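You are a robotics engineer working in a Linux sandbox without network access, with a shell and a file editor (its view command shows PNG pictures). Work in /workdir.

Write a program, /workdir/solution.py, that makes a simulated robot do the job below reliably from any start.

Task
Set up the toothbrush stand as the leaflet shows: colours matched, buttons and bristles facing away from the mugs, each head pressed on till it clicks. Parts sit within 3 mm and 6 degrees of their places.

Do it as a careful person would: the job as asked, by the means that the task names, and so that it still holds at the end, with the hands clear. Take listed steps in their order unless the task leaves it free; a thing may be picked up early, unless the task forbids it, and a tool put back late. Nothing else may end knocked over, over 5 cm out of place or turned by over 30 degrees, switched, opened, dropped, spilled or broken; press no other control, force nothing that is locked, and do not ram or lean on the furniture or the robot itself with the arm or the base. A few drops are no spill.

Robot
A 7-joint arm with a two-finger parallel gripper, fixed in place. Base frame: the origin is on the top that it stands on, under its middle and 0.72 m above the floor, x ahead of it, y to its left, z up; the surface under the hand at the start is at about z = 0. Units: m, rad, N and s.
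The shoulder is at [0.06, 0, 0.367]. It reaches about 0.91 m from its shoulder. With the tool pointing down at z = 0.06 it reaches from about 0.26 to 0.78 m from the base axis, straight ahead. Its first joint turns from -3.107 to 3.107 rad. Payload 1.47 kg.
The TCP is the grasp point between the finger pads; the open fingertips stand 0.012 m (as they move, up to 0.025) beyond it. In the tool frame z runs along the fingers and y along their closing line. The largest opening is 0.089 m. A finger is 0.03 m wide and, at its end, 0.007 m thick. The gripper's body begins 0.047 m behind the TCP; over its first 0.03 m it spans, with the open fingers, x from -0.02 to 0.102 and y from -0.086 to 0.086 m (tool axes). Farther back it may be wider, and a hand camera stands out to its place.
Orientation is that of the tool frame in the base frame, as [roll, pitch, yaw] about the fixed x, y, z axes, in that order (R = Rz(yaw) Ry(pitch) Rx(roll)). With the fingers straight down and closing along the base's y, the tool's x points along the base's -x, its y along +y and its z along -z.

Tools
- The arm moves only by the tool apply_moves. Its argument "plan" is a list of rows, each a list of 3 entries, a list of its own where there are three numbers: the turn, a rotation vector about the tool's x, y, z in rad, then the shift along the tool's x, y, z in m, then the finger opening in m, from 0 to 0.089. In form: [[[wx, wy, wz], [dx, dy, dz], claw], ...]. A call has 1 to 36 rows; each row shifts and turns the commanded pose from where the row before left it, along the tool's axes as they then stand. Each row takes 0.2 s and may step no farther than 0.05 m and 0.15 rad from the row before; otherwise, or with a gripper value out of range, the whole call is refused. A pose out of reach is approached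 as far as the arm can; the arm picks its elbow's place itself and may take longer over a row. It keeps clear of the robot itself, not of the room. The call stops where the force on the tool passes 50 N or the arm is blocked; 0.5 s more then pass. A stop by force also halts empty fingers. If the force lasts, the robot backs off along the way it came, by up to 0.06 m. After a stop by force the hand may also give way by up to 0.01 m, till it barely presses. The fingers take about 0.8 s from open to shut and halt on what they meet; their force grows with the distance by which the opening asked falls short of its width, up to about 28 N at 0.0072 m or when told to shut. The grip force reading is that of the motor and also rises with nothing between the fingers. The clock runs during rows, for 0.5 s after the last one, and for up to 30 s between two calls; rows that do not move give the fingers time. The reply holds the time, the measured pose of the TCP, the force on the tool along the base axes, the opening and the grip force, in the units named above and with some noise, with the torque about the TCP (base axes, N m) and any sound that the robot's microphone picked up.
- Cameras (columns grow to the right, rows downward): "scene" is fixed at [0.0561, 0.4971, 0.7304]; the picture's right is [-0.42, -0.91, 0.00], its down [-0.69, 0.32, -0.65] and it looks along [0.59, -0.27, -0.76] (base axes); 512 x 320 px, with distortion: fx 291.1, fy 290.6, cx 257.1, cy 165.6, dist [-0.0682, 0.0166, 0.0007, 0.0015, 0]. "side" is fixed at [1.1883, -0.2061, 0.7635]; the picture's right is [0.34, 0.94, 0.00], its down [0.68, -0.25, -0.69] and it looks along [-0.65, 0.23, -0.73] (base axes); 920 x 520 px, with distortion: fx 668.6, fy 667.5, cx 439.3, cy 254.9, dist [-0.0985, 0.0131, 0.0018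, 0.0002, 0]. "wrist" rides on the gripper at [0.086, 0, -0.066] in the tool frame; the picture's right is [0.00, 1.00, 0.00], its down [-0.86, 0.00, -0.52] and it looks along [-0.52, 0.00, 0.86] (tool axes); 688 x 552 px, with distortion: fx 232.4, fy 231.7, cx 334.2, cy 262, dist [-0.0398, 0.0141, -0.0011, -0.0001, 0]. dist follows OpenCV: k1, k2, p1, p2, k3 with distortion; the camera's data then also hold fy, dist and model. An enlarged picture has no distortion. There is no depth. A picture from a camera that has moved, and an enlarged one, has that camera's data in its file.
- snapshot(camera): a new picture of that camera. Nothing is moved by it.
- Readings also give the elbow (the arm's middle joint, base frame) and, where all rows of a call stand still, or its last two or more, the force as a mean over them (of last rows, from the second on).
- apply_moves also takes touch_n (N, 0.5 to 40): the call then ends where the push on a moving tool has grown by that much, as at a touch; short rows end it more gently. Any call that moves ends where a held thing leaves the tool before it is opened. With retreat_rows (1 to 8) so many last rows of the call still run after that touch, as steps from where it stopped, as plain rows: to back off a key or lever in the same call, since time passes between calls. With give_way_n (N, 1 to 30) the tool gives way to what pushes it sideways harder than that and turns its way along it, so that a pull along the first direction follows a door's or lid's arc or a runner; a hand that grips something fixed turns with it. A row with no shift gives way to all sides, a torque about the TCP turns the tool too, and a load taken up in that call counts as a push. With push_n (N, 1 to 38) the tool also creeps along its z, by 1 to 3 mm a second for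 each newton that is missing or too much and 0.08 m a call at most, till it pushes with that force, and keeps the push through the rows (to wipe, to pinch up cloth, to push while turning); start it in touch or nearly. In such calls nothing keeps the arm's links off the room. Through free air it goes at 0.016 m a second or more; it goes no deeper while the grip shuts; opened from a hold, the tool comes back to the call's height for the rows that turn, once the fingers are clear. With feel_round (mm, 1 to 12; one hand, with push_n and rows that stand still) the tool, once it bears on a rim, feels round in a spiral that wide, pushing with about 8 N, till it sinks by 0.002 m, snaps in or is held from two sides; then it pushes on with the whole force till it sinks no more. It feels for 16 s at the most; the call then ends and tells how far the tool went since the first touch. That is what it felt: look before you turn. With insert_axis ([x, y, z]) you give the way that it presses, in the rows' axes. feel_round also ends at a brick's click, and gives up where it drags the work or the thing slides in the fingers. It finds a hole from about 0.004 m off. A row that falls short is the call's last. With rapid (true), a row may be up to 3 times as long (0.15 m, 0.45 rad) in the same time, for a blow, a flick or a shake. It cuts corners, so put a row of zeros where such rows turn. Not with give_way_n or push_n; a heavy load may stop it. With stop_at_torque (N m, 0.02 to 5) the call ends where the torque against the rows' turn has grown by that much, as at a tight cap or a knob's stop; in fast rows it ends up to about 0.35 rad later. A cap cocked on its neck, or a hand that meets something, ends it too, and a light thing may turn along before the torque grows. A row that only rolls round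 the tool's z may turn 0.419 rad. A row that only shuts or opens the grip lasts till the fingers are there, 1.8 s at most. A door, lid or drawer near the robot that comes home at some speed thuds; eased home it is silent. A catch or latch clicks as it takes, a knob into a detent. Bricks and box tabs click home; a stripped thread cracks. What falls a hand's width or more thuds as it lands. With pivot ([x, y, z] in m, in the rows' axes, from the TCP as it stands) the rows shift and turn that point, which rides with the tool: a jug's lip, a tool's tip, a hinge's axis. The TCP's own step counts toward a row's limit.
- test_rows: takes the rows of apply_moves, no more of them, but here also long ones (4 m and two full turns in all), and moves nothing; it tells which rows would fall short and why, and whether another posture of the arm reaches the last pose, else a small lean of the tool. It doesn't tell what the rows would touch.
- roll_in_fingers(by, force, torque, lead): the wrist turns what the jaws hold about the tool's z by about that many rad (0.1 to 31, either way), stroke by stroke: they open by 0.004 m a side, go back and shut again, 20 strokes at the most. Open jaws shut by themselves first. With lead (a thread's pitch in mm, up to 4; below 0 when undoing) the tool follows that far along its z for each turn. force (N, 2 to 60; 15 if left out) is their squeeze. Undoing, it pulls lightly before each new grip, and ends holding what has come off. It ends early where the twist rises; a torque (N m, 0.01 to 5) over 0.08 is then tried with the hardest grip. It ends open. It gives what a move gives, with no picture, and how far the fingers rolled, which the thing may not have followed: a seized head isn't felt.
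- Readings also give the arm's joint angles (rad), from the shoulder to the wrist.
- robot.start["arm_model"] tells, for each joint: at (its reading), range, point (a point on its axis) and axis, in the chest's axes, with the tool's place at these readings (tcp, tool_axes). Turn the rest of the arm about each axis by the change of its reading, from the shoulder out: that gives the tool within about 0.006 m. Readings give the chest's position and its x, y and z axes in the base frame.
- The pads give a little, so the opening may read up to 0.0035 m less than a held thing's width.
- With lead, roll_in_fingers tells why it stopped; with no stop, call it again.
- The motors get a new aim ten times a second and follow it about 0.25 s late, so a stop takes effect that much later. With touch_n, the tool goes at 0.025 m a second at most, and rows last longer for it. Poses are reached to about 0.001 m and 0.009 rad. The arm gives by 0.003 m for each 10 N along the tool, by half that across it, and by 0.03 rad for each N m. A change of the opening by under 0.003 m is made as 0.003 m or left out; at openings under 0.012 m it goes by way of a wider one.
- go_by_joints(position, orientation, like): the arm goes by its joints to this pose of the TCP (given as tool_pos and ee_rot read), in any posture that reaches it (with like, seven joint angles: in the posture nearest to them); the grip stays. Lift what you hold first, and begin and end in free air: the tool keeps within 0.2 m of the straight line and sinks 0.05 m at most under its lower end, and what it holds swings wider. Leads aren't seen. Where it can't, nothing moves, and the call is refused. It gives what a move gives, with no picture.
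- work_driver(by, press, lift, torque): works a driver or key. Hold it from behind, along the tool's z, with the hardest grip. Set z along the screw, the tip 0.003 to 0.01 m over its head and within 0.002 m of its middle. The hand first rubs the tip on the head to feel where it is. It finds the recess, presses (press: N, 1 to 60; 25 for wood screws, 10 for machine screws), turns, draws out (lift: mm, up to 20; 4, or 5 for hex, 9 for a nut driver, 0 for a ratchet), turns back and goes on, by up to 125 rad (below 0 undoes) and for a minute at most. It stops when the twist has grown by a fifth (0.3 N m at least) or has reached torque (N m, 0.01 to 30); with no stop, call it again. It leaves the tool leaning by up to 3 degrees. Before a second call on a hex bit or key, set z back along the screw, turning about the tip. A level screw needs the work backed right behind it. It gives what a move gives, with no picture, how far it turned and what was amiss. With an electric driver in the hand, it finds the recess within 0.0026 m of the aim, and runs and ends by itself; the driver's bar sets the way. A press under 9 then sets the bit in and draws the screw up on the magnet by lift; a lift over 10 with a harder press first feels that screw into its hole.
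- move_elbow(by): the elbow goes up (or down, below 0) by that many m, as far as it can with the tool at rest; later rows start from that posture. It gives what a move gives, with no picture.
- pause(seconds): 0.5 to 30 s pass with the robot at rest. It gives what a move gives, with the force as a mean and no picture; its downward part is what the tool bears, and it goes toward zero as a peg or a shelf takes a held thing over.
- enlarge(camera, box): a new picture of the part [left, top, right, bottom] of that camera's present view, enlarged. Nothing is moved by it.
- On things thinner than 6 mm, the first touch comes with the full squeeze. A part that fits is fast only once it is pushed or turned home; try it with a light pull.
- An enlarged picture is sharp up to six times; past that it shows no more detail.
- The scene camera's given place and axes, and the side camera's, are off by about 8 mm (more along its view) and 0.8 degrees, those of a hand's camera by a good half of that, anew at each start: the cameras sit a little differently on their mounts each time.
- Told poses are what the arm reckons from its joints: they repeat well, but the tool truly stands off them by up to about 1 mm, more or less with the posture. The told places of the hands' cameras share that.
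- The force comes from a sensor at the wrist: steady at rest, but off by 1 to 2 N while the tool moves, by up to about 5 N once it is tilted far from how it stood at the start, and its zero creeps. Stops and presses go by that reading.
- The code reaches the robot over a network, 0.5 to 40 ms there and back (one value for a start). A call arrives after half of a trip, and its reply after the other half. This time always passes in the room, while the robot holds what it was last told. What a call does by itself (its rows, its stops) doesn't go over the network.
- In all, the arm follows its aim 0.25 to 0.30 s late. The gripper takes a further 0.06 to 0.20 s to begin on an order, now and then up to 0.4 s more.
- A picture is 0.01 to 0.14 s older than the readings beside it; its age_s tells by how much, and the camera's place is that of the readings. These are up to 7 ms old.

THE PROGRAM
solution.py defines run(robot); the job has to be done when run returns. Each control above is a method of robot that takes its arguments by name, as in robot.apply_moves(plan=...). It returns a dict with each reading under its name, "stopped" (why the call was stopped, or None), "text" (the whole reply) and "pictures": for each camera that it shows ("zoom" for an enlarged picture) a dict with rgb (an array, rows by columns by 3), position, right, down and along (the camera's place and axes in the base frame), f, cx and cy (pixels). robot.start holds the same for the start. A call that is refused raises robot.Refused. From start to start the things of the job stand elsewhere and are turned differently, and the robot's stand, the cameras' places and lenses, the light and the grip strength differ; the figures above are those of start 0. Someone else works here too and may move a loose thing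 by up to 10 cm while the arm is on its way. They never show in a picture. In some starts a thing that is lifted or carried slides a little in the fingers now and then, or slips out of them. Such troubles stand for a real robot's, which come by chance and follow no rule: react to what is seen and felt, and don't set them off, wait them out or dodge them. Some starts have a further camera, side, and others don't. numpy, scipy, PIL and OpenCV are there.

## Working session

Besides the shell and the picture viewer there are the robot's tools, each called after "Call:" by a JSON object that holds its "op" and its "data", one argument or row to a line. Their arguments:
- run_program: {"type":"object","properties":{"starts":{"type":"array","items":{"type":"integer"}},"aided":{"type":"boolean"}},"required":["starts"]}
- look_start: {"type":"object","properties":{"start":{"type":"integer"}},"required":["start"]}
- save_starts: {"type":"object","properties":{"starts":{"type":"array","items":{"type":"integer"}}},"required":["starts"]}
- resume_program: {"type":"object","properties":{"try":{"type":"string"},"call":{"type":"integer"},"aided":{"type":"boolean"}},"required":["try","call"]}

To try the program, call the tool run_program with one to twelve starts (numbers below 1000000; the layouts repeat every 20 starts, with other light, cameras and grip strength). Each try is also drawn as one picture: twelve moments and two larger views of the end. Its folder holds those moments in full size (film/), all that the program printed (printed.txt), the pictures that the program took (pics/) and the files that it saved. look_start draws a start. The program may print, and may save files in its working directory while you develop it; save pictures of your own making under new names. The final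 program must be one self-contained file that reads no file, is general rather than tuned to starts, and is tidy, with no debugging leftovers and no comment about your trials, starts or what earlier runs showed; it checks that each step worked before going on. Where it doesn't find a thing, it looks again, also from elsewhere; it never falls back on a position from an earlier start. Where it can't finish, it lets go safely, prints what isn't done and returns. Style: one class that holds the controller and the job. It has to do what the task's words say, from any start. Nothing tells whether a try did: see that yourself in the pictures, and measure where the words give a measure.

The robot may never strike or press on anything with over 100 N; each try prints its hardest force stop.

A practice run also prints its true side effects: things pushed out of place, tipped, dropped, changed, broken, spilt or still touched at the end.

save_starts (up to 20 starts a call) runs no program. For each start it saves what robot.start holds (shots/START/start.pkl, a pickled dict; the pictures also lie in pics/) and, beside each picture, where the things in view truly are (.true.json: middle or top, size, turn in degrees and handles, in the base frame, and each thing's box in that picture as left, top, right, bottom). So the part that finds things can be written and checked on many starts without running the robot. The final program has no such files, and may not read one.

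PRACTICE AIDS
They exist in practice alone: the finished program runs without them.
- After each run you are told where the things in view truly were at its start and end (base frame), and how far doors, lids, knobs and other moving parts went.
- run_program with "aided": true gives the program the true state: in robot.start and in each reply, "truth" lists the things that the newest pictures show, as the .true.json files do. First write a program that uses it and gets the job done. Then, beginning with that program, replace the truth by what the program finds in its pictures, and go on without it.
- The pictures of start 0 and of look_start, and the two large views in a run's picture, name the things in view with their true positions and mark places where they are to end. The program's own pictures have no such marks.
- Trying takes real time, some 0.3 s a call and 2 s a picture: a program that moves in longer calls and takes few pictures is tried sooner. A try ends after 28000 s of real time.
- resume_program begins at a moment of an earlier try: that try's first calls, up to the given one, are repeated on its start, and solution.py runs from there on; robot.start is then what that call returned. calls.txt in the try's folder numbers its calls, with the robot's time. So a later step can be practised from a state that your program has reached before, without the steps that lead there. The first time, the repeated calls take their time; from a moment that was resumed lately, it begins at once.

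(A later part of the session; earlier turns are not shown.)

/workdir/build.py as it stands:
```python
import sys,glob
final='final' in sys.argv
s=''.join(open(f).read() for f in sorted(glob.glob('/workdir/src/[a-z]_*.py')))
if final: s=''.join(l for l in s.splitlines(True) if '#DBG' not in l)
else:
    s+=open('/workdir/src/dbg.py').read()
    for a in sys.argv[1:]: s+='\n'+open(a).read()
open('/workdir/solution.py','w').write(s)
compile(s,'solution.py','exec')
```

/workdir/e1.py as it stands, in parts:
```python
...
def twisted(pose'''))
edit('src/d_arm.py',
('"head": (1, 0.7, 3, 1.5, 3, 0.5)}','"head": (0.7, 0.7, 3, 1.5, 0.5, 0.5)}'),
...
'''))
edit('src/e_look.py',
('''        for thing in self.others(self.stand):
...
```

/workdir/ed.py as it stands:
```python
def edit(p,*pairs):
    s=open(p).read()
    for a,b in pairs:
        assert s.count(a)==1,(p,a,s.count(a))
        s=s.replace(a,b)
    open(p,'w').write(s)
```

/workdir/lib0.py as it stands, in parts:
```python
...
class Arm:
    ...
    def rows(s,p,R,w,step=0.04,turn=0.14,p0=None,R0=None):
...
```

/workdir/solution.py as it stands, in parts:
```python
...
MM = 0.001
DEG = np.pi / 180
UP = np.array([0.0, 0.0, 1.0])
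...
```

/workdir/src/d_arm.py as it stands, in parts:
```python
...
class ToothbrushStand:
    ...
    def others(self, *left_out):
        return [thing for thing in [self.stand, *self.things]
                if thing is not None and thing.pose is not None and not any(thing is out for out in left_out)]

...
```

```bash
cd /workdir && cut -c1-170 runs/024_start413/log.txt | grep -v "cand\|  >\|still there" | head -70
```

```text
[40|c5] sight head 1.54 (638.7,-84.0,8.0) yaw 117.8 tilt 0.0 d[0.6, -1.0, -0.0] r[0.0, 0.0, -1.4]
[46|c8] sight head 1.25 (638.9,-83.8,8.0) yaw 117.8 tilt 0.0 d[0.3, 0.2, -0.0] r[-0.0, 0.0, -0.0]
[51|c12] load head 1.06 1.06 (639.5,-84.3,42.4) yaw 117.8 tilt 0.5 change d[-0.3, 1.0, 0.7] r[-0.5, 0.1, -0.0]
[93|c33] stand 0.9984375
[93|c33] search head None 1.31 (477.9,19.9,16.8) yaw 24.9 tilt 94.6
[124|c41] study head 1.72 (478.0,19.1,15.7) yaw 30.5 tilt 94.5 lowest 0.007004862341961557
[124|c41] PLAN head None 3.4 lean -0.0 heading 0 (585.3,-46.4,16.7) yaw 15.5 tilt 94.5
[135|c45] sight head 1.72 (478.1,18.7,14.7) yaw 29.6 tilt 93.3 d[0.1, -0.3, -0.9] r[1.1, 0.6, -0.8]
[139|c48] sight head 1.69 (477.9,18.1,14.8) yaw 28.7 tilt 93.3 d[-0.2, -0.7, 0.0] r[0.0, -0.0, -0.9]
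[144|c52] load head 1.39 1.39 (478.2,16.3,49.4) yaw 29.0 tilt 93.5 change d[-0.2, 1.1, 0.1] r[-0.3, 0.1, -0.3]
[147|c54] load head 1.57 1.57 (585.8,-45.3,60.4) yaw 15.9 tilt 94.4 change d[0.2, -0.2, -0.2] r[-0.1, -0.0, -0.1]
[149|c56] load head 1.46 1.46 (585.3,-46.2,23.5) yaw 16.0 tilt 95.1 change d[-0.1, -0.2, -0.8] r[-0.4, -0.1, -0.1]
[152|c58] entry d[0.1, 0.3, -1.1] r[0.4, -0.1, 0.1]
[153|c59] down d[0.2, 0.2, -1.2] r[0.3, 0.2, 0.1]
[156|c62] sight head 1.71 (585.7,-46.1,14.3) yaw 15.3 tilt 93.2 d[0.1, 0.1, -0.9] r[0.9, 0.2, -0.3]
[156|c62] PLAN head None 2.5 lean 0.7 heading 90 (560.0,5.0,8.0) yaw 30.3 tilt 0.0
[170|c66] sight head 1.77 (585.6,-46.4,14.7) yaw 16.3 tilt 92.3 d[-0.1, -0.3, 0.4] r[0.8, 0.3, 0.9]
[174|c69] sight head 1.63 (585.6,-46.5,15.6) yaw 16.4 tilt 92.8 d[0.1, -0.1, 0.9] r[-0.5, -0.1, 0.1]
[178|c72] load head 1.17 1.17 (586.9,-46.6,50.2) yaw 17.1 tilt 92.8 change d[0.3, -1.6, 0.5] r[2.7, -0.0, -0.2]
[186|c74] load head 1.0 1.0 (560.4,4.3,57.1) yaw 29.5 tilt 1.4 change d[0.6, -0.2, 0.0] r[1.4, 0.0, -0.0]
[190|c76] load head 0.89 0.89 (560.5,4.8,13.5) yaw 29.7 tilt 0.1 change d[0.2, -0.3, -0.4] r[0.2, 0.0, 0.1]
[195|c78] entry d[-0.5, 0.2, -1.5] r[0.2, 0.0, -0.1]
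[196|c79] down d[0.0, 0.2, -1.4] r[-0.4, -0.0, -0.1]
[201|c82] sight head 1.59 (562.1,1.7,8.0) yaw 25.0 tilt 0.0 d[2.0, -3.3, -0.0] r[0.0, -0.0, -5.3]
[224|c98] stand 1.0
```

```bash
cd /workdir && python build.py final && awk 'length>120 {print FILENAME":"FNR": "$0}' solution.py; python -m pyflakes solution.py 2>&1 | head; wc -l solution.py; cat ev.py
```

```text
solution.py:804:                 rows.append([(spin @ here[:3, :3] / count).tolist(), (shift @ here[:3, :3] / count).tolist(), self.grip])
solution.py:857:             step = (rates @ np.linalg.solve(rates.transpose(0, 2, 1) @ rates + 1e-4 * np.eye(6), miss[..., None]))[..., 0]
solution.py:1038:         sigma = np.r_[20 * MM, 20 * MM, 1e-5, 1e-6, 1e-6, 5 * DEG, np.repeat([1e-6] * 2 if self.things else [5 * MM, DEG], 3)]
solution.py:1094:         pins = [thing.pose[:3, 3] + UP * z for thing in self.others() if thing.kind == "head" for z in (5 * MM, 15 * MM)]
python3.13: No module named pyflakes
1769 solution.py
import sys,re
for run in sys.argv[2:]:
    print('==',run)
    for l in open(f'runs/{sys.argv[1]}_start{run}/log.txt'):
        if re.search(r'\] (DROP|SETBACK|study|truth|detour|elbow)',l) or (re.search(r'\] search',l) and int(re.search(r'c(\d+)',l)[1])>25) or re.search(r'PLAN .* None ',l):
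            print(re.sub(r'\[\d+\|','[',l.rstrip()).replace('the move was stopped: stopped in','').replace('the force on the tool passed its limit','force').replace(' (the readings are from after the stop); the commanded pose is now the measured one','')[:150])
```

```bash
cd /workdir && python - <<'E'
from ed import edit
edit('src/d_arm.py',
('''                rows.append([(spin @ here[:3, :3] / count).tolist(), (shift @ here[:3, :3] / count).tolist(), self.grip])
''','''                rows.append([*(np.array([spin, shift]) @ here[:3, :3] / count).tolist(), self.grip])
'''),
('''            step = (rates @ np.linalg.solve(rates.transpose(0, 2, 1) @ rates + 1e-4 * np.eye(6), miss[..., None]))[..., 0]
''','''            damped = rates.transpose(0, 2, 1) @ rates + 1e-4 * np.eye(6)
            step = (rates @ np.linalg.solve(damped, miss[..., None]))[..., 0]
'''))
edit('src/e_look.py',
('''        sigma = np.r_[20 * MM, 20 * MM, 1e-5, 1e-6, 1e-6, 5 * DEG, np.repeat([1e-6] * 2 if self.things else [5 * MM, DEG], 3)]
''','''        camera = np.full(6, 1e-6) if self.things else np.repeat([5 * MM, DEG], 3)
        sigma = np.r_[20 * MM, 20 * MM, 1e-5, 1e-6, 1e-6, 5 * DEG, camera]
'''),
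('''        pins = [thing.pose[:3, 3] + UP * z for thing in self.others() if thing.kind == "head" for z in (5 * MM, 15 * MM)]
''','''        pins = [thing.pose[:3, 3] + UP * z * MM for thing in self.others() if thing.kind == "head" for z in (5, 15)]
'''))
E
python build.py final && awk 'length>120 {print FILENAME":"FNR": "$0}' solution.py; python build.py; rm -rf src_025; cp -r src src_025
```

```text
(no output)
```

Call:
{"op": "run_program", "data": {
  "starts": [500,501,503,505,506,507,508,509,510,511,513,515]
}}

```text
start 500: the program ran to its end; ended at 1236 s after 781 calls; force stops 0; side effects: none; picture: runs/025_start500/film.png
truly, at the start (base frame, m): blue tooth mug middle [0.651, -0.332, 0.044], turned 136.0 degrees; blue toothbrush handle middle [0.279, 0.039, 0.084], turned 140.0 degrees; blue marker ring middle [0.605, -0.025, 0.013], turned 52.0 degrees; pink tooth mug middle [0.587, -0.268, 0.044], turned 136.0 degrees; pink toothbrush handle middle [0.223, 0.096, 0.084], turned 152.0 degrees; pink marker ring middle [0.751, -0.205, 0.013], turned 86.0 degrees; green tooth mug middle [0.718, -0.283, 0.044], turned 10.0 degrees; green toothbrush handle middle [0.339, 0.099, 0.084], turned 149.0 degrees; green marker ring middle [0.57, 0.013, 0.013], turned -138.0 degrees; yellow tooth mug middle [0.654, -0.201, 0.044], turned 133.0 degrees; yellow toothbrush handle middle [0.283, 0.156, 0.084], turned 118.0 degrees; yellow marker ring middle [0.595, 0.113, 0.013], turned -14.0 degrees; stand-up toothpaste middle [0.563, 0.171, 0.068], turned -18.0 degrees; brush head middle [0.8, -0.175, 0.046], turned 156.0 degrees; brush head middle [0.758, -0.133, 0.046], turned 121.0 degrees; brush head middle [0.715, -0.09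, 0.046], turned 149.0 degrees
truly, at the end (base frame, m): blue tooth mug middle [0.549, -0.178, 0.062], turned 150.0 degrees; blue toothbrush handle middle [0.597, -0.133, 0.101], turned 135.0 degrees; blue marker ring middle [0.596, -0.133, 0.153], turned 63.0 degrees; pink tooth mug middle [0.501, -0.128, 0.062], turned 165.0 degrees; pink toothbrush handle middle [0.546, -0.083, 0.101], turned 136.0 degrees; pink marker ring middle [0.546, -0.083, 0.153], turned 95.0 degrees; green tooth mug middle [0.451, -0.079, 0.062], turned 130.0 degrees; green toothbrush handle middle [0.497, -0.033, 0.101], turned 134.0 degrees; green marker ring middle [0.497, -0.033, 0.153], turned -79.0 degrees; yellow tooth mug middle [0.402, -0.03, 0.062], turned 163.0 degrees; yellow toothbrush handle middle [0.447, 0.016, 0.101], turned 135.0 degrees; yellow marker ring middle [0.447, 0.016, 0.153], turned -85.0 degrees; stand-up toothpaste middle [0.365, 0.016, 0.086], turned 135.0 degrees; brush head middle [0.547, -0.082, 0.196], turned 135.0 degrees; brush head middle [0.449, 0.017, 0.196], turned 133.0 degrees; brush head middle [0.498, -0.032, 0.196], turned 137.0 degrees
the head does not go in
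the head does not go in
The stand is set up.

start 501: the program ran to its end; ended at 1014 s after 620 calls; force stops 1, the hardest at 50 N; side effects: none; picture: runs/025_start501/film.png
truly, at the start (base frame, m): blue tooth mug middle [0.632, -0.347, 0.044], turned 136.0 degrees; blue toothbrush handle middle [0.279, 0.039, 0.084], turned 140.0 degrees; blue marker ring middle [0.649, 0.064, 0.013], turned -145.0 degrees; pink tooth mug middle [0.581, -0.009, 0.044], turned 51.0 degrees; pink toothbrush handle middle [0.223, 0.096, 0.084], turned 152.0 degrees; pink marker ring middle [0.489, 0.096, 0.013], turned 50.0 degrees; green tooth mug middle [0.733, -0.254, 0.044], turned 9.0 degrees; green toothbrush handle middle [0.339, 0.099, 0.084], turned 149.0 degrees; green marker ring middle [0.579, 0.1, 0.013], turned -64.0 degrees; yellow tooth mug middle [0.654, -0.201, 0.044], turned 133.0 degrees; yellow toothbrush handle middle [0.283, 0.156, 0.084], turned 118.0 degrees; yellow marker ring middle [0.677, -0.112, 0.013], turned -71.0 degrees; stand-up toothpaste middle [0.415, 0.32, 0.068], turned 33.0 degrees; brush head middle [0.8, -0.175, 0.046], turned 156.0 degrees; brush head middle [0.758, -0.133, 0.046], turned 121.0 degrees; brush head middle [0.715, -0.09, 0.046], turned 149.0 degrees
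truly, at the end (base frame, m): blue tooth mug middle [0.55, -0.178, 0.062], turned 151.0 degrees; blue toothbrush handle middle [0.596, -0.131, 0.101], turned 135.0 degrees; blue marker ring middle [0.596, -0.131, 0.153], turned 156.0 degrees; pink tooth mug middle [0.5, -0.129, 0.062], turned 36.0 degrees; pink toothbrush handle middle [0.546, -0.082, 0.101], turned 135.0 degrees; pink marker ring middle [0.546, -0.082, 0.153], turned 48.0 degrees; green tooth mug middle [0.452, -0.079, 0.062], turned 114.0 degrees; green toothbrush handle middle [0.497, -0.034, 0.101], turned 135.0 degrees; green marker ring middle [0.497, -0.034, 0.153], turned -46.0 degrees; yellow tooth mug middle [0.401, -0.029, 0.062], turned 88.0 degrees; yellow toothbrush handle middle [0.447, 0.017, 0.101], turned 134.0 degrees; yellow marker ring middle [0.447, 0.017, 0.153], turned -72.0 degrees; stand-up toothpaste middle [0.366, 0.017, 0.086], turned 134.0 degrees; brush head middle [0.598, -0.13, 0.196], turned 134.0 degrees; brush head middle [0.449, 0.018, 0.196], turned 134.0 degrees; brush head middle [0.498, -0.032, 0.196], turned 135.0 degrees
the hand met something on its way down to the head
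The stand is set up.

start 503: the program ran to its end; ended at 1019 s after 609 calls; force stops 1, the hardest at 50 N; side effects: none; picture: runs/025_start503/film.png
truly, at the start (base frame, m): blue tooth mug middle [0.195, -0.703, 0.044], turned -55.0 degrees; blue toothbrush handle middle [0.225, -0.17, 0.084], turned 95.0 degrees; blue marker ring middle [0.42, -0.267, 0.013], turned -158.0 degrees; pink tooth mug middle [0.225, -0.605, 0.044], turned 90.0 degrees; pink toothbrush handle middle [0.225, -0.09, 0.084], turned 107.0 degrees; pink marker ring middle [0.383, -0.447, 0.013], turned 45.0 degrees; green tooth mug middle [0.339, -0.717, 0.044], turned 180.0 degrees; green toothbrush handle middle [0.31, -0.17, 0.084], turned 104.0 degrees; green marker ring middle [0.487, -0.405, 0.013], turned 162.0 degrees; yellow tooth mug middle [0.312, -0.627, 0.044], turned 61.0 degrees; yellow toothbrush handle middle [0.31, -0.09, 0.084], turned 73.0 degrees; yellow marker ring middle [0.499, -0.283, 0.013], turned -100.0 degrees; stand-up toothpaste middle [0.495, -0.212, 0.068], turned -4.0 degrees; brush head middle [0.442, -0.689, 0.046], turned 111.0 degrees; brush head middle [0.442, -0.631, 0.046], turned 76.0 degrees; brush head middle [0.442, -0.57, 0.046], turned 104.0 degrees
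truly, at the end (base frame, m): blue tooth mug middle [0.263, -0.515, 0.062], turned -40.0 degrees; blue toothbrush handle middle [0.328, -0.516, 0.101], turned 89.0 degrees; blue marker ring middle [0.327, -0.516, 0.153], turned -176.0 degrees; pink tooth mug middle [0.263, -0.446, 0.062], turned 120.0 degrees; pink toothbrush handle middle [0.328, -0.445, 0.101], turned 90.0 degrees; pink marker ring middle [0.328, -0.445, 0.153], turned 43.0 degrees; green tooth mug middle [0.263, -0.375, 0.062], turned 133.0 degrees; green toothbrush handle middle [0.328, -0.376, 0.101], turned 91.0 degrees; green marker ring middle [0.328, -0.376, 0.153], turned 166.0 degrees; yellow tooth mug middle [0.262, -0.305, 0.062], turned 16.0 degrees; yellow toothbrush handle middle [0.327, -0.305, 0.101], turned 90.0 degrees; yellow marker ring middle [0.327, -0.305, 0.153], turned -171.0 degrees; stand-up toothpaste middle [0.27, -0.248, 0.086], turned 90.0 degrees; brush head middle [0.329, -0.516, 0.196], turned 90.0 degrees; brush head middle [0.329, -0.305, 0.196], turned 89.0 degrees; brush head middle [0.33, -0.376, 0.196], turned 93.0 degrees
The stand is set up.

start 505: the program ran to its end; ended at 889 s after 512 calls; force stops 1, the hardest at 50 N; side effects: none; picture: runs/025_start505/film.png
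truly, at the start (base frame, m): blue tooth mug middle [0.615, -0.226, 0.044], turned 136.0 degrees; blue toothbrush handle middle [0.244, 0.145, 0.084], turned 140.0 degrees; blue marker ring middle [0.505, 0.236, 0.013], turned 73.0 degrees; pink tooth mug middle [0.552, -0.162, 0.044], turned 136.0 degrees; pink toothbrush handle middle [0.187, 0.202, 0.084], turned 152.0 degrees; pink marker ring middle [0.58, 0.03, 0.013], turned -159.0 degrees; green tooth mug middle [0.682, -0.159, 0.044], turned 129.0 degrees; green toothbrush handle middle [0.304, 0.205, 0.084], turned 149.0 degrees; green marker ring middle [0.464, 0.16, 0.013], turned -106.0 degrees; yellow tooth mug middle [0.617, -0.111, 0.044], turned 151.0 degrees; yellow toothbrush handle middle [0.247, 0.262, 0.084], turned 118.0 degrees; yellow marker ring middle [0.677, 0.072, 0.013], turned -17.0 degrees; stand-up toothpaste middle [0.355, 0.407, 0.068], turned -111.0 degrees; brush head middle [0.764, -0.069, 0.046], turned 156.0 degrees; brush head middle [0.723, -0.027, 0.046], turned 121.0 degrees; brush head middle [0.68, 0.016, 0.046], turned 149.0 degrees
truly, at the end (base frame, m): blue tooth mug middle [0.514, -0.072, 0.062], turned 151.0 degrees; blue toothbrush handle middle [0.561, -0.026, 0.101], turned 136.0 degrees; blue marker ring middle [0.561, -0.026, 0.153], turned -12.0 degrees; pink tooth mug middle [0.465, -0.021, 0.062], turned 166.0 degrees; pink toothbrush handle middle [0.511, 0.023, 0.101], turned 135.0 degrees; pink marker ring middle [0.51, 0.024, 0.153], turned -160.0 degrees; green tooth mug middle [0.416, 0.027, 0.062], turned 129.0 degrees; green toothbrush handle middle [0.462, 0.073, 0.101], turned 135.0 degrees; green marker ring middle [0.462, 0.072, 0.153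], turned -107.0 degrees; yellow tooth mug middle [0.366, 0.077, 0.062], turned -180.0 degrees; yellow toothbrush handle middle [0.412, 0.122, 0.101], turned 136.0 degrees; yellow marker ring middle [0.412, 0.121, 0.153], turned -19.0 degrees; stand-up toothpaste middle [0.33, 0.123, 0.086], turned -45.0 degrees; brush head middle [0.562, -0.025, 0.196], turned 134.0 degrees; brush head middle [0.463, 0.074, 0.196], turned 133.0 degrees; brush head middle [0.512, 0.025, 0.196], turned 134.0 degrees
The stand is set up.

start 506: the program ran to its end; ended at 891 s after 520 calls; force stops 0; side effects: none; picture: runs/025_start506/film.png
truly, at the start (base frame, m): blue tooth mug middle [0.615, -0.297, 0.044], turned 136.0 degrees; blue toothbrush handle middle [0.244, 0.074, 0.084], turned 140.0 degrees; blue marker ring middle [0.598, 0.027, 0.013], turned 48.0 degrees; pink tooth mug middle [0.552, -0.233, 0.044], turned 136.0 degrees; pink toothbrush handle middle [0.187, 0.131, 0.084], turned 152.0 degrees; pink marker ring middle [0.679, -0.135, 0.013], turned 6.0 degrees; green tooth mug middle [0.702, 0.032, 0.044], turned 161.0 degrees; green toothbrush handle middle [0.304, 0.134, 0.084], turned 149.0 degrees; green marker ring middle [0.536, 0.064, 0.013], turned -41.0 degrees; yellow tooth mug middle [0.616, -0.193, 0.044], turned 45.0 degrees; yellow toothbrush handle middle [0.247, 0.191, 0.084], turned 118.0 degrees; yellow marker ring middle [0.522, 0.169, 0.013], turned -76.0 degrees; stand-up toothpaste middle [0.376, 0.304, 0.068], turned -25.0 degrees; brush head middle [0.765, -0.139, 0.046], turned 156.0 degrees; brush head middle [0.723, -0.098, 0.046], turned 121.0 degrees; brush head middle [0.68, -0.055, 0.046], turned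 149.0 degrees
truly, at the end (base frame, m): blue tooth mug middle [0.515, -0.142, 0.062], turned 150.0 degrees; blue toothbrush handle middle [0.56, -0.097, 0.101], turned 136.0 degrees; blue marker ring middle [0.56, -0.097, 0.153], turned 79.0 degrees; pink tooth mug middle [0.465, -0.093, 0.062], turned 166.0 degrees; pink toothbrush handle middle [0.511, -0.048, 0.101], turned 135.0 degrees; pink marker ring middle [0.511, -0.047, 0.153], turned 7.0 degrees; green tooth mug middle [0.416, -0.044, 0.062], turned -168.0 degrees; green toothbrush handle middle [0.461, 0.002, 0.101], turned 135.0 degrees; green marker ring middle [0.461, 0.002, 0.153], turned -50.0 degrees; yellow tooth mug middle [0.366, 0.005, 0.062], turned 15.0 degrees; yellow toothbrush handle middle [0.412, 0.051, 0.101], turned 134.0 degrees; yellow marker ring middle [0.412, 0.051, 0.153], turned -63.0 degrees; stand-up toothpaste middle [0.33, 0.051, 0.086], turned -45.0 degrees; brush head middle [0.561, -0.095, 0.196], turned 135.0 degrees; brush head middle [0.413, 0.052, 0.196], turned 132.0 degrees; brush head middle [0.463, 0.004, 0.196], turned 137.0 degrees
The stand is set up.

start 507: the program ran to its end; ended at 1265 s after 732 calls; force stops 1, the hardest at 50 N; side effects: none; picture: runs/025_start507/film.png
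truly, at the start (base frame, m): blue tooth mug middle [0.623, -0.346, 0.044], turned -34.0 degrees; blue toothbrush handle middle [0.279, 0.039, 0.084], turned 140.0 degrees; blue marker ring middle [0.669, 0.027, 0.013], turned -14.0 degrees; pink tooth mug middle [0.587, -0.268, 0.044], turned 136.0 degrees; pink toothbrush handle middle [0.223, 0.096, 0.084], turned 152.0 degrees; pink marker ring middle [0.548, 0.135, 0.013], turned -160.0 degrees; green tooth mug middle [0.754, -0.24, 0.044], turned -94.0 degrees; green toothbrush handle middle [0.339, 0.099, 0.084], turned 149.0 degrees; green marker ring middle [0.506, 0.033, 0.013], turned 107.0 degrees; yellow tooth mug middle [0.654, -0.201, 0.044], turned 133.0 degrees; yellow toothbrush handle middle [0.283, 0.156, 0.084], turned 118.0 degrees; yellow marker ring middle [0.493, 0.147, 0.013], turned -29.0 degrees; stand-up toothpaste middle [0.358, 0.183, 0.068], turned 132.0 degrees; brush head middle [0.8, -0.175, 0.046], turned 156.0 degrees; brush head middle [0.758, -0.133, 0.046], turned 121.0 degrees; brush head middle [0.715, -0.09, 0.046], turned 149.0 degrees
truly, at the end (base frame, m): blue tooth mug middle [0.55, -0.178, 0.062], turned -18.0 degrees; blue toothbrush handle middle [0.597, -0.133, 0.101], turned 135.0 degrees; blue marker ring middle [0.597, -0.133, 0.153], turned -76.0 degrees; pink tooth mug middle [0.501, -0.129, 0.062], turned 166.0 degrees; pink toothbrush handle middle [0.547, -0.083, 0.101], turned 136.0 degrees; pink marker ring middle [0.547, -0.083, 0.153], turned 169.0 degrees; green tooth mug middle [0.451, -0.079, 0.062], turned -4.0 degrees; green toothbrush handle middle [0.497, -0.034, 0.101], turned 135.0 degrees; green marker ring middle [0.497, -0.034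, 0.153], turned 107.0 degrees; yellow tooth mug middle [0.402, -0.029, 0.062], turned 163.0 degrees; yellow toothbrush handle middle [0.447, 0.017, 0.101], turned 134.0 degrees; yellow marker ring middle [0.447, 0.017, 0.153], turned -20.0 degrees; stand-up toothpaste middle [0.366, 0.017, 0.086], turned 134.0 degrees; brush head middle [0.598, -0.131, 0.196], turned 135.0 degrees; brush head middle [0.499, -0.032, 0.196], turned 137.0 degrees; brush head middle [0.548, -0.082, 0.196], turned 136.0 degrees
the head does not go in
the hand met something on its way down to the head
the head is not where it was
The stand is set up.

start 508: the program ran to its end; ended at 902 s after 530 calls; force stops 0; side effects: none; picture: runs/025_start508/film.png
truly, at the start (base frame, m): blue tooth mug middle [0.627, -0.31, 0.044], turned 133.0 degrees; blue toothbrush handle middle [0.244, 0.074, 0.084], turned 140.0 degrees; blue marker ring middle [0.744, -0.063, 0.013], turned -37.0 degrees; pink tooth mug middle [0.552, -0.233, 0.044], turned 136.0 degrees; pink toothbrush handle middle [0.187, 0.131, 0.084], turned 152.0 degrees; pink marker ring middle [0.722, -0.177, 0.013], turned 41.0 degrees; green tooth mug middle [0.682, -0.23, 0.044], turned 129.0 degrees; green toothbrush handle middle [0.304, 0.134, 0.084], turned 149.0 degrees; green marker ring middle [0.46, 0.097, 0.013], turned 116.0 degrees; yellow tooth mug middle [0.619, -0.166, 0.044], turned 133.0 degrees; yellow toothbrush handle middle [0.247, 0.191, 0.084], turned 118.0 degrees; yellow marker ring middle [0.564, 0.14, 0.013], turned -59.0 degrees; stand-up toothpaste middle [0.404, 0.315, 0.068], turned -161.0 degrees; brush head middle [0.765, -0.139, 0.046], turned 156.0 degrees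; brush head middle [0.723, -0.098, 0.046], turned 121.0 degrees; brush head middle [0.68, -0.055, 0.046], turned 149.0 degrees
truly, at the end (base frame, m): blue tooth mug middle [0.515, -0.143, 0.062], turned 148.0 degrees; blue toothbrush handle middle [0.56, -0.097, 0.101], turned 135.0 degrees; blue marker ring middle [0.56, -0.097, 0.153], turned -37.0 degrees; pink tooth mug middle [0.466, -0.093, 0.062], turned 165.0 degrees; pink toothbrush handle middle [0.512, -0.047, 0.101], turned 134.0 degrees; pink marker ring middle [0.512, -0.048, 0.153], turned 55.0 degrees; green tooth mug middle [0.415, -0.043, 0.062], turned 159.0 degrees; green toothbrush handle middle [0.462, 0.002, 0.101], turned 135.0 degrees; green marker ring middle [0.462, 0.002, 0.153], turned 100.0 degrees; yellow tooth mug middle [0.366, 0.006, 0.062], turned 74.0 degrees; yellow toothbrush handle middle [0.413, 0.052, 0.101], turned 136.0 degrees; yellow marker ring middle [0.413, 0.052, 0.153], turned -137.0 degrees; stand-up toothpaste middle [0.33, 0.052, 0.086], turned -45.0 degrees; brush head middle [0.562, -0.095, 0.196], turned 133.0 degrees; brush head middle [0.463, 0.003, 0.196], turned 134.0 degrees; brush head middle [0.513, -0.046, 0.196], turned 135.0 degrees
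The stand is set up.

start 509: the program ran to its end; ended at 965 s after 571 calls; force stops 0; side effects: none; picture: runs/025_start509/film.png
truly, at the start (base frame, m): blue tooth mug middle [0.65, -0.347, 0.044], turned -175.0 degrees; blue toothbrush handle middle [0.279, 0.039, 0.084], turned 140.0 degrees; blue marker ring middle [0.613, 0.076, 0.013], turned -159.0 degrees; pink tooth mug middle [0.587, -0.269, 0.044], turned 135.0 degrees; pink toothbrush handle middle [0.223, 0.095, 0.084], turned 152.0 degrees; pink marker ring middle [0.685, -0.008, 0.013], turned 21.0 degrees; green tooth mug middle [0.761, -0.233, 0.044], turned 39.0 degrees; green toothbrush handle middle [0.339, 0.099, 0.084], turned 149.0 degrees; green marker ring middle [0.508, 0.043, 0.013], turned 72.0 degrees; yellow tooth mug middle [0.654, -0.202, 0.044], turned 133.0 degrees; yellow toothbrush handle middle [0.283, 0.156, 0.084], turned 118.0 degrees; yellow marker ring middle [0.648, -0.115, 0.013], turned -46.0 degrees; stand-up toothpaste middle [0.42, 0.199, 0.068], turned -101.0 degrees; brush head middle [0.8, -0.175, 0.046], turned 156.0 degrees; brush head middle [0.758, -0.133, 0.046], turned 121.0 degrees; brush head middle [0.715, -0.09, 0.046], turned 149.0 degrees
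truly, at the end (base frame, m): blue tooth mug middle [0.551, -0.179, 0.062], turned -159.0 degrees; blue toothbrush handle middle [0.596, -0.133, 0.102], turned 135.0 degrees; blue marker ring middle [0.596, -0.133, 0.153], turned 144.0 degrees; pink tooth mug middle [0.501, -0.129, 0.062], turned 165.0 degrees; pink toothbrush handle middle [0.547, -0.082, 0.102], turned 135.0 degrees; pink marker ring middle [0.547, -0.082, 0.153], turned -10.0 degrees; green tooth mug middle [0.451, -0.08, 0.062], turned 114.0 degrees; green toothbrush handle middle [0.497, -0.033, 0.102], turned 135.0 degrees; green marker ring middle [0.496, -0.033, 0.153], turned 72.0 degrees; yellow tooth mug middle [0.401, -0.03, 0.062], turned 163.0 degrees; yellow toothbrush handle middle [0.447, 0.017, 0.102], turned 135.0 degrees; yellow marker ring middle [0.447, 0.017, 0.153], turned -31.0 degrees; stand-up toothpaste middle [0.365, 0.016, 0.086], turned -45.0 degrees; brush head middle [0.597, -0.132, 0.196], turned 135.0 degrees; brush head middle [0.449, 0.018, 0.196], turned 134.0 degrees; brush head middle [0.498, -0.032, 0.196], turned 135.0 degrees
The stand is set up.

start 510: the program ran to its end; ended at 1553 s after 773 calls; force stops 0; side effects: none; picture: runs/025_start510/film.png
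truly, at the start (base frame, m): blue tooth mug middle [0.378, -0.609, 0.044], turned -89.0 degrees; blue toothbrush handle middle [0.225, -0.07, 0.084], turned 95.0 degrees; blue marker ring middle [0.393, -0.234, 0.013], turned -98.0 degrees; pink tooth mug middle [0.21, -0.524, 0.044], turned 144.0 degrees; pink toothbrush handle middle [0.225, 0.01, 0.084], turned 107.0 degrees; pink marker ring middle [0.384, -0.405, 0.013], turned 135.0 degrees; green tooth mug middle [0.519, -0.494, 0.044], turned 62.0 degrees; green toothbrush handle middle [0.31, -0.07, 0.084], turned 104.0 degrees; green marker ring middle [0.411, -0.134, 0.013], turned 138.0 degrees; yellow tooth mug middle [0.308, -0.526, 0.044], turned 85.0 degrees; yellow toothbrush handle middle [0.31, 0.01, 0.084], turned 73.0 degrees; yellow marker ring middle [0.494, -0.374, 0.013], turned 40.0 degrees; stand-up toothpaste middle [0.495, -0.052, 0.068], turned 117.0 degrees; brush head middle [0.442, -0.589, 0.046], turned 111.0 degrees; brush head middle [0.442, -0.53, 0.046], turned 76.0 degrees; brush head middle [0.442, -0.47, 0.046], turned 104.0 degrees
truly, at the end (base frame, m): blue tooth mug middle [0.263, -0.415, 0.062], turned -74.0 degrees; blue toothbrush handle middle [0.328, -0.415, 0.101], turned 90.0 degrees; blue marker ring middle [0.328, -0.415, 0.153], turned -98.0 degrees; pink tooth mug middle [0.264, -0.345, 0.062], turned 158.0 degrees; pink toothbrush handle middle [0.327, -0.345, 0.101], turned 90.0 degrees; pink marker ring middle [0.327, -0.345, 0.153], turned 133.0 degrees; green tooth mug middle [0.263, -0.275, 0.062], turned -28.0 degrees; green toothbrush handle middle [0.327, -0.275, 0.101], turned 90.0 degrees; green marker ring middle [0.328, -0.275, 0.153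], turned 159.0 degrees; yellow tooth mug middle [0.262, -0.205, 0.062], turned 100.0 degrees; yellow toothbrush handle middle [0.329, -0.205, 0.101], turned 91.0 degrees; yellow marker ring middle [0.328, -0.204, 0.153], turned 55.0 degrees; stand-up toothpaste middle [0.27, -0.147, 0.086], turned 91.0 degrees; brush head middle [0.33, -0.204, 0.196], turned 91.0 degrees; brush head middle [0.33, -0.415, 0.196], turned 88.0 degrees; brush head middle [0.329, -0.345, 0.196], turned 92.0 degrees
the head did not stay in its place
the head does not go in
the hand met something on its way down to the head
the head is not where it was
Not done: head

start 511: the program ran to its end; ended at 975 s after 566 calls; force stops 0; side effects: none; picture: runs/025_start511/film.png
truly, at the start (base frame, m): blue tooth mug middle [0.615, -0.226, 0.044], turned 136.0 degrees; blue toothbrush handle middle [0.244, 0.145, 0.084], turned 140.0 degrees; blue marker ring middle [0.421, 0.214, 0.013], turned -66.0 degrees; pink tooth mug middle [0.552, -0.162, 0.044], turned 136.0 degrees; pink toothbrush handle middle [0.187, 0.202, 0.084], turned 152.0 degrees; pink marker ring middle [0.553, 0.085, 0.013], turned 129.0 degrees; green tooth mug middle [0.677, -0.184, 0.044], turned -44.0 degrees; green toothbrush handle middle [0.304, 0.205, 0.084], turned 149.0 degrees; green marker ring middle [0.607, 0.144, 0.013], turned 158.0 degrees; yellow tooth mug middle [0.619, -0.095, 0.044], turned 133.0 degrees; yellow toothbrush handle middle [0.247, 0.262, 0.084], turned 118.0 degrees; yellow marker ring middle [0.467, 0.143, 0.013], turned 64.0 degrees; stand-up toothpaste middle [0.298, 0.032, 0.068], turned 143.0 degrees; brush head middle [0.764, -0.069, 0.046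], turned 156.0 degrees; brush head middle [0.723, -0.027, 0.046], turned 121.0 degrees; brush head middle [0.68, 0.016, 0.046], turned 149.0 degrees
truly, at the end (base frame, m): blue tooth mug middle [0.515, -0.072, 0.062], turned -164.0 degrees; blue toothbrush handle middle [0.56, -0.027, 0.101], turned 136.0 degrees; blue marker ring middle [0.56, -0.027, 0.153], turned -65.0 degrees; pink tooth mug middle [0.466, -0.023, 0.062], turned 151.0 degrees; pink toothbrush handle middle [0.511, 0.024, 0.101], turned 135.0 degrees; pink marker ring middle [0.511, 0.024, 0.153], turned 115.0 degrees; green tooth mug middle [0.416, 0.027, 0.062], turned -28.0 degrees; green toothbrush handle middle [0.461, 0.073, 0.101], turned 135.0 degrees; green marker ring middle [0.461, 0.072, 0.153], turned 145.0 degrees; yellow tooth mug middle [0.367, 0.076, 0.062], turned 134.0 degrees; yellow toothbrush handle middle [0.412, 0.123, 0.101], turned 135.0 degrees; yellow marker ring middle [0.411, 0.123, 0.153], turned 70.0 degrees; stand-up toothpaste middle [0.329, 0.123, 0.086], turned -45.0 degrees; brush head middle [0.513, 0.025, 0.196], turned 135.0 degrees; brush head middle [0.462, 0.074, 0.196], turned 133.0 degrees; brush head middle [0.562, -0.025, 0.196], turned 136.0 degrees
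the green handle is not where it was
The stand is set up.

start 513: the program ran to its end; ended at 1063 s after 611 calls; force stops 1, the hardest at 50 N; side effects: none; picture: runs/025_start513/film.png
truly, at the start (base frame, m): blue tooth mug middle [0.595, -0.408, 0.044], turned -10.0 degrees; blue toothbrush handle middle [0.244, 0.004, 0.084], turned 140.0 degrees; blue marker ring middle [0.689, -0.084, 0.013], turned 143.0 degrees; pink tooth mug middle [0.552, -0.304, 0.044], turned 136.0 degrees; pink toothbrush handle middle [0.187, 0.06, 0.084], turned 152.0 degrees; pink marker ring middle [0.617, -0.037, 0.013], turned 176.0 degrees; green tooth mug middle [0.71, -0.284, 0.044], turned 28.0 degrees; green toothbrush handle middle [0.304, 0.064, 0.084], turned 149.0 degrees; green marker ring middle [0.515, -0.029, 0.013], turned -79.0 degrees; yellow tooth mug middle [0.632, -0.229, 0.044], turned -112.0 degrees; yellow toothbrush handle middle [0.247, 0.12, 0.084], turned 118.0 degrees; yellow marker ring middle [0.648, -0.015, 0.013], turned -129.0 degrees; stand-up toothpaste middle [0.335, -0.139, 0.068], turned 51.0 degrees; brush head middle [0.765, -0.21, 0.046], turned 156.0 degrees; brush head middle [0.723, -0.168, 0.046], turned 121.0 degrees; brush head middle [0.68, -0.125, 0.046], turned 149.0 degrees
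truly, at the end (base frame, m): blue tooth mug middle [0.515, -0.214, 0.062], turned 44.0 degrees; blue toothbrush handle middle [0.561, -0.168, 0.101], turned 135.0 degrees; blue marker ring middle [0.561, -0.168, 0.153], turned 148.0 degrees; pink tooth mug middle [0.465, -0.163, 0.062], turned 166.0 degrees; pink toothbrush handle middle [0.511, -0.119, 0.101], turned 135.0 degrees; pink marker ring middle [0.511, -0.119, 0.153], turned -123.0 degrees; green tooth mug middle [0.417, -0.114, 0.062], turned -47.0 degrees; green toothbrush handle middle [0.461, -0.069, 0.101], turned 135.0 degrees; green marker ring middle [0.461, -0.068, 0.153], turned -79.0 degrees; yellow tooth mug middle [0.366, -0.065, 0.062], turned -112.0 degrees; yellow toothbrush handle middle [0.412, -0.019, 0.101], turned 135.0 degrees; yellow marker ring middle [0.412, -0.019, 0.153], turned -133.0 degrees; stand-up toothpaste middle [0.331, -0.018, 0.086], turned 135.0 degrees; brush head middle [0.562, -0.166, 0.196], turned 136.0 degrees; brush head middle [0.414, -0.018, 0.196], turned 133.0 degrees; brush head middle [0.463, -0.067, 0.196], turned 136.0 degrees
the blue mug slipped out of the fingers
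The stand is set up.

start 515: the program ran to its end; ended at 956 s after 568 calls; force stops 0; side effects: none; picture: runs/025_start515/film.png
truly, at the start (base frame, m): blue tooth mug middle [0.649, -0.43, 0.044], turned 174.0 degrees; blue toothbrush handle middle [0.279, -0.032, 0.084], turned 140.0 degrees; blue marker ring middle [0.525, -0.044, 0.013], turned 55.0 degrees; pink tooth mug middle [0.587, -0.339, 0.044], turned 136.0 degrees; pink toothbrush handle middle [0.223, 0.025, 0.084], turned 152.0 degrees; pink marker ring middle [0.638, -0.104, 0.013], turned -104.0 degrees; green tooth mug middle [0.748, -0.096, 0.044], turned 129.0 degrees; green toothbrush handle middle [0.339, 0.028, 0.084], turned 149.0 degrees; green marker ring middle [0.654, -0.056, 0.013], turned 84.0 degrees; yellow tooth mug middle [0.654, -0.272, 0.044], turned 133.0 degrees; yellow toothbrush handle middle [0.283, 0.085, 0.084], turned 118.0 degrees; yellow marker ring middle [0.619, 0.006, 0.013], turned -138.0 degrees; stand-up toothpaste middle [0.574, 0.089, 0.068], turned 115.0 degrees; brush head middle [0.8, -0.245, 0.046], turned 156.0 degrees; brush head middle [0.758, -0.204, 0.046], turned 121.0 degrees; brush head middle [0.715, -0.161, 0.046], turned 149.0 degrees
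truly, at the end (base frame, m): blue tooth mug middle [0.55, -0.249, 0.062], turned 129.0 degrees; blue toothbrush handle middle [0.597, -0.202, 0.101], turned 135.0 degrees; blue marker ring middle [0.596, -0.202, 0.153], turned 44.0 degrees; pink tooth mug middle [0.501, -0.199, 0.062], turned 150.0 degrees; pink toothbrush handle middle [0.547, -0.153, 0.101], turned 135.0 degrees; pink marker ring middle [0.547, -0.153, 0.153], turned -45.0 degrees; green tooth mug middle [0.451, -0.149, 0.062], turned -171.0 degrees; green toothbrush handle middle [0.497, -0.104, 0.101], turned 135.0 degrees; green marker ring middle [0.496, -0.105, 0.153], turned 68.0 degrees; yellow tooth mug middle [0.402, -0.1, 0.062], turned 133.0 degrees; yellow toothbrush handle middle [0.447, -0.055, 0.101], turned 134.0 degrees; yellow marker ring middle [0.447, -0.055, 0.153], turned -92.0 degrees; stand-up toothpaste middle [0.366, -0.054, 0.086], turned 135.0 degrees; brush head middle [0.598, -0.201, 0.196], turned 137.0 degrees; brush head middle [0.449, -0.053, 0.196], turned 135.0 degrees; brush head middle [0.498, -0.103, 0.196], turned 138.0 degrees
the head did not stay in its place
The stand is set up.
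```

```bash
cd /workdir && ls && wc -l src/*.py && cat ev.py && python ev.py 025 510 500 507 501 515 2>&1 | cut -c1-220 | head -120
```

```text
build.py
cal0.npy
cal_fixf.npy
cal_freef,sp.npy
cal_freef.npy
d1.txt
d2.txt
dev.py
dry.py
ds.py
e1.py
e2.py
ed.py
ev.py
h.txt
hl.py
hs.py
layouts.pkl
lg.py
lib0.py
m_parts.py
m_rect.py
m_stand.py
mklay.py
mont.py
pics
rp.py
runs
sb.py
sheet.py
shots
solution.py
sr.py
src
src_011
src_015
src_016
src_017pre
src_025
start0
stats.py
sv.py
t1.py
t10.py
t11.py
t12.py
t13.py
t14.py
t15.py
t16.py
t17.py
t18.py
t19.py
t2.py
t20.py
t21.py
t22.py
t23.py
t24.py
t25.py
t3.py
t30.py
t31.py
t32.py
t33.py
t34.py
t35.py
t36.py
t37.py
t4.py
t5.py
t6.py
t7.py
t8.py
t9.py
v
vis0.py
x_a.py
x_drop.py
x_env.py
x_resume.py
x_survey.py
  269 src/a_shapes.py
  226 src/b_vision.py
  181 src/c_search.py
  311 src/d_arm.py
   43 src/dbg.py
  247 src/e_look.py
  171 src/f_plan.py
  383 src/g_job.py
    3 src/z_run.py
 1834 total
import sys,re
for run in sys.argv[2:]:
    print('==',run)
    for l in open(f'runs/{sys.argv[1]}_start{run}/log.txt'):
        if re.search(r'\] (DROP|SETBACK|study|truth|detour|elbow)',l) or (re.search(r'\] search',l) and int(re.search(r'c(\d+)',l)[1])>25) or re.search(r'PLAN .* None ',l):
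            print(re.sub(r'\[\d+\|','[',l.rstrip()).replace('the move was stopped: stopped in','').replace('the force on the tool passed its limit','force').replace(' (the readings are from after the stop); the commanded pose is now the measured one','')[:150])
== 510
[c126] elbow 0.06936261301040914
[c456] SETBACK the head did not stay in its place
[c473] search head None 0.55 None
[c481] search head None 0.55 None
[c490] search head None 0.62 None
[c499] search head None 0.72 None
[c508] search head None 0.76 (442.2,-477.2,9.3) yaw -98.1 tilt 89.8
[c516] study head 0.07 (442.8,-469.4,9.4) yaw -96.0 tilt 85.9 lowest 0.0021822952227230994
[c525] search head green 1.16 (329.1,-276.1,171.7) yaw 103.8 tilt 8.2
[c616] SETBACK the head does not go in
[c637] search head None 1.32 (469.5,-308.3,8.0) yaw 102.3 tilt 0.0
[c637] search head None 1.08 (440.7,-589.7,8.0) yaw 114.9 tilt 0.0
[c699] SETBACK the hand met something on its way down to the head
[c709] SETBACK the head is not where it was
== 500
[c446] elbow 0.09518682219172203
[c527] SETBACK the head does not go in
[c533] elbow 0.08810257767021668
[c548] search head None 1.47 (736.7,-220.1,8.0) yaw 130.4 tilt 0.0
[c605] elbow 0.10508217004855935
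[c691] SETBACK the head does not go in
[c697] elbow 0.13228305764950476
[c712] search head None 1.5 (678.7,-208.1,8.0) yaw 161.3 tilt 0.0
[c771] elbow 0.06707896668864877
== 507
[c392] SETBACK the head does not go in
[c413] search head None 1.64 (605.1,18.5,8.0) yaw 162.0 tilt 0.0
[c550] SETBACK the hand met something on its way down to the head
[c555] SETBACK the head is not where it was
[c572] search head green 0.78 (497.7,-32.5,171.7) yaw -164.5 tilt 8.5
== 501
[c411] SETBACK the hand met something on its way down to the head
== 515
[c340] SETBACK the head did not stay in its place
[c357] search head yellow 1.05 (447.7,-55.1,171.4) yaw 74.1 tilt 7.8
```

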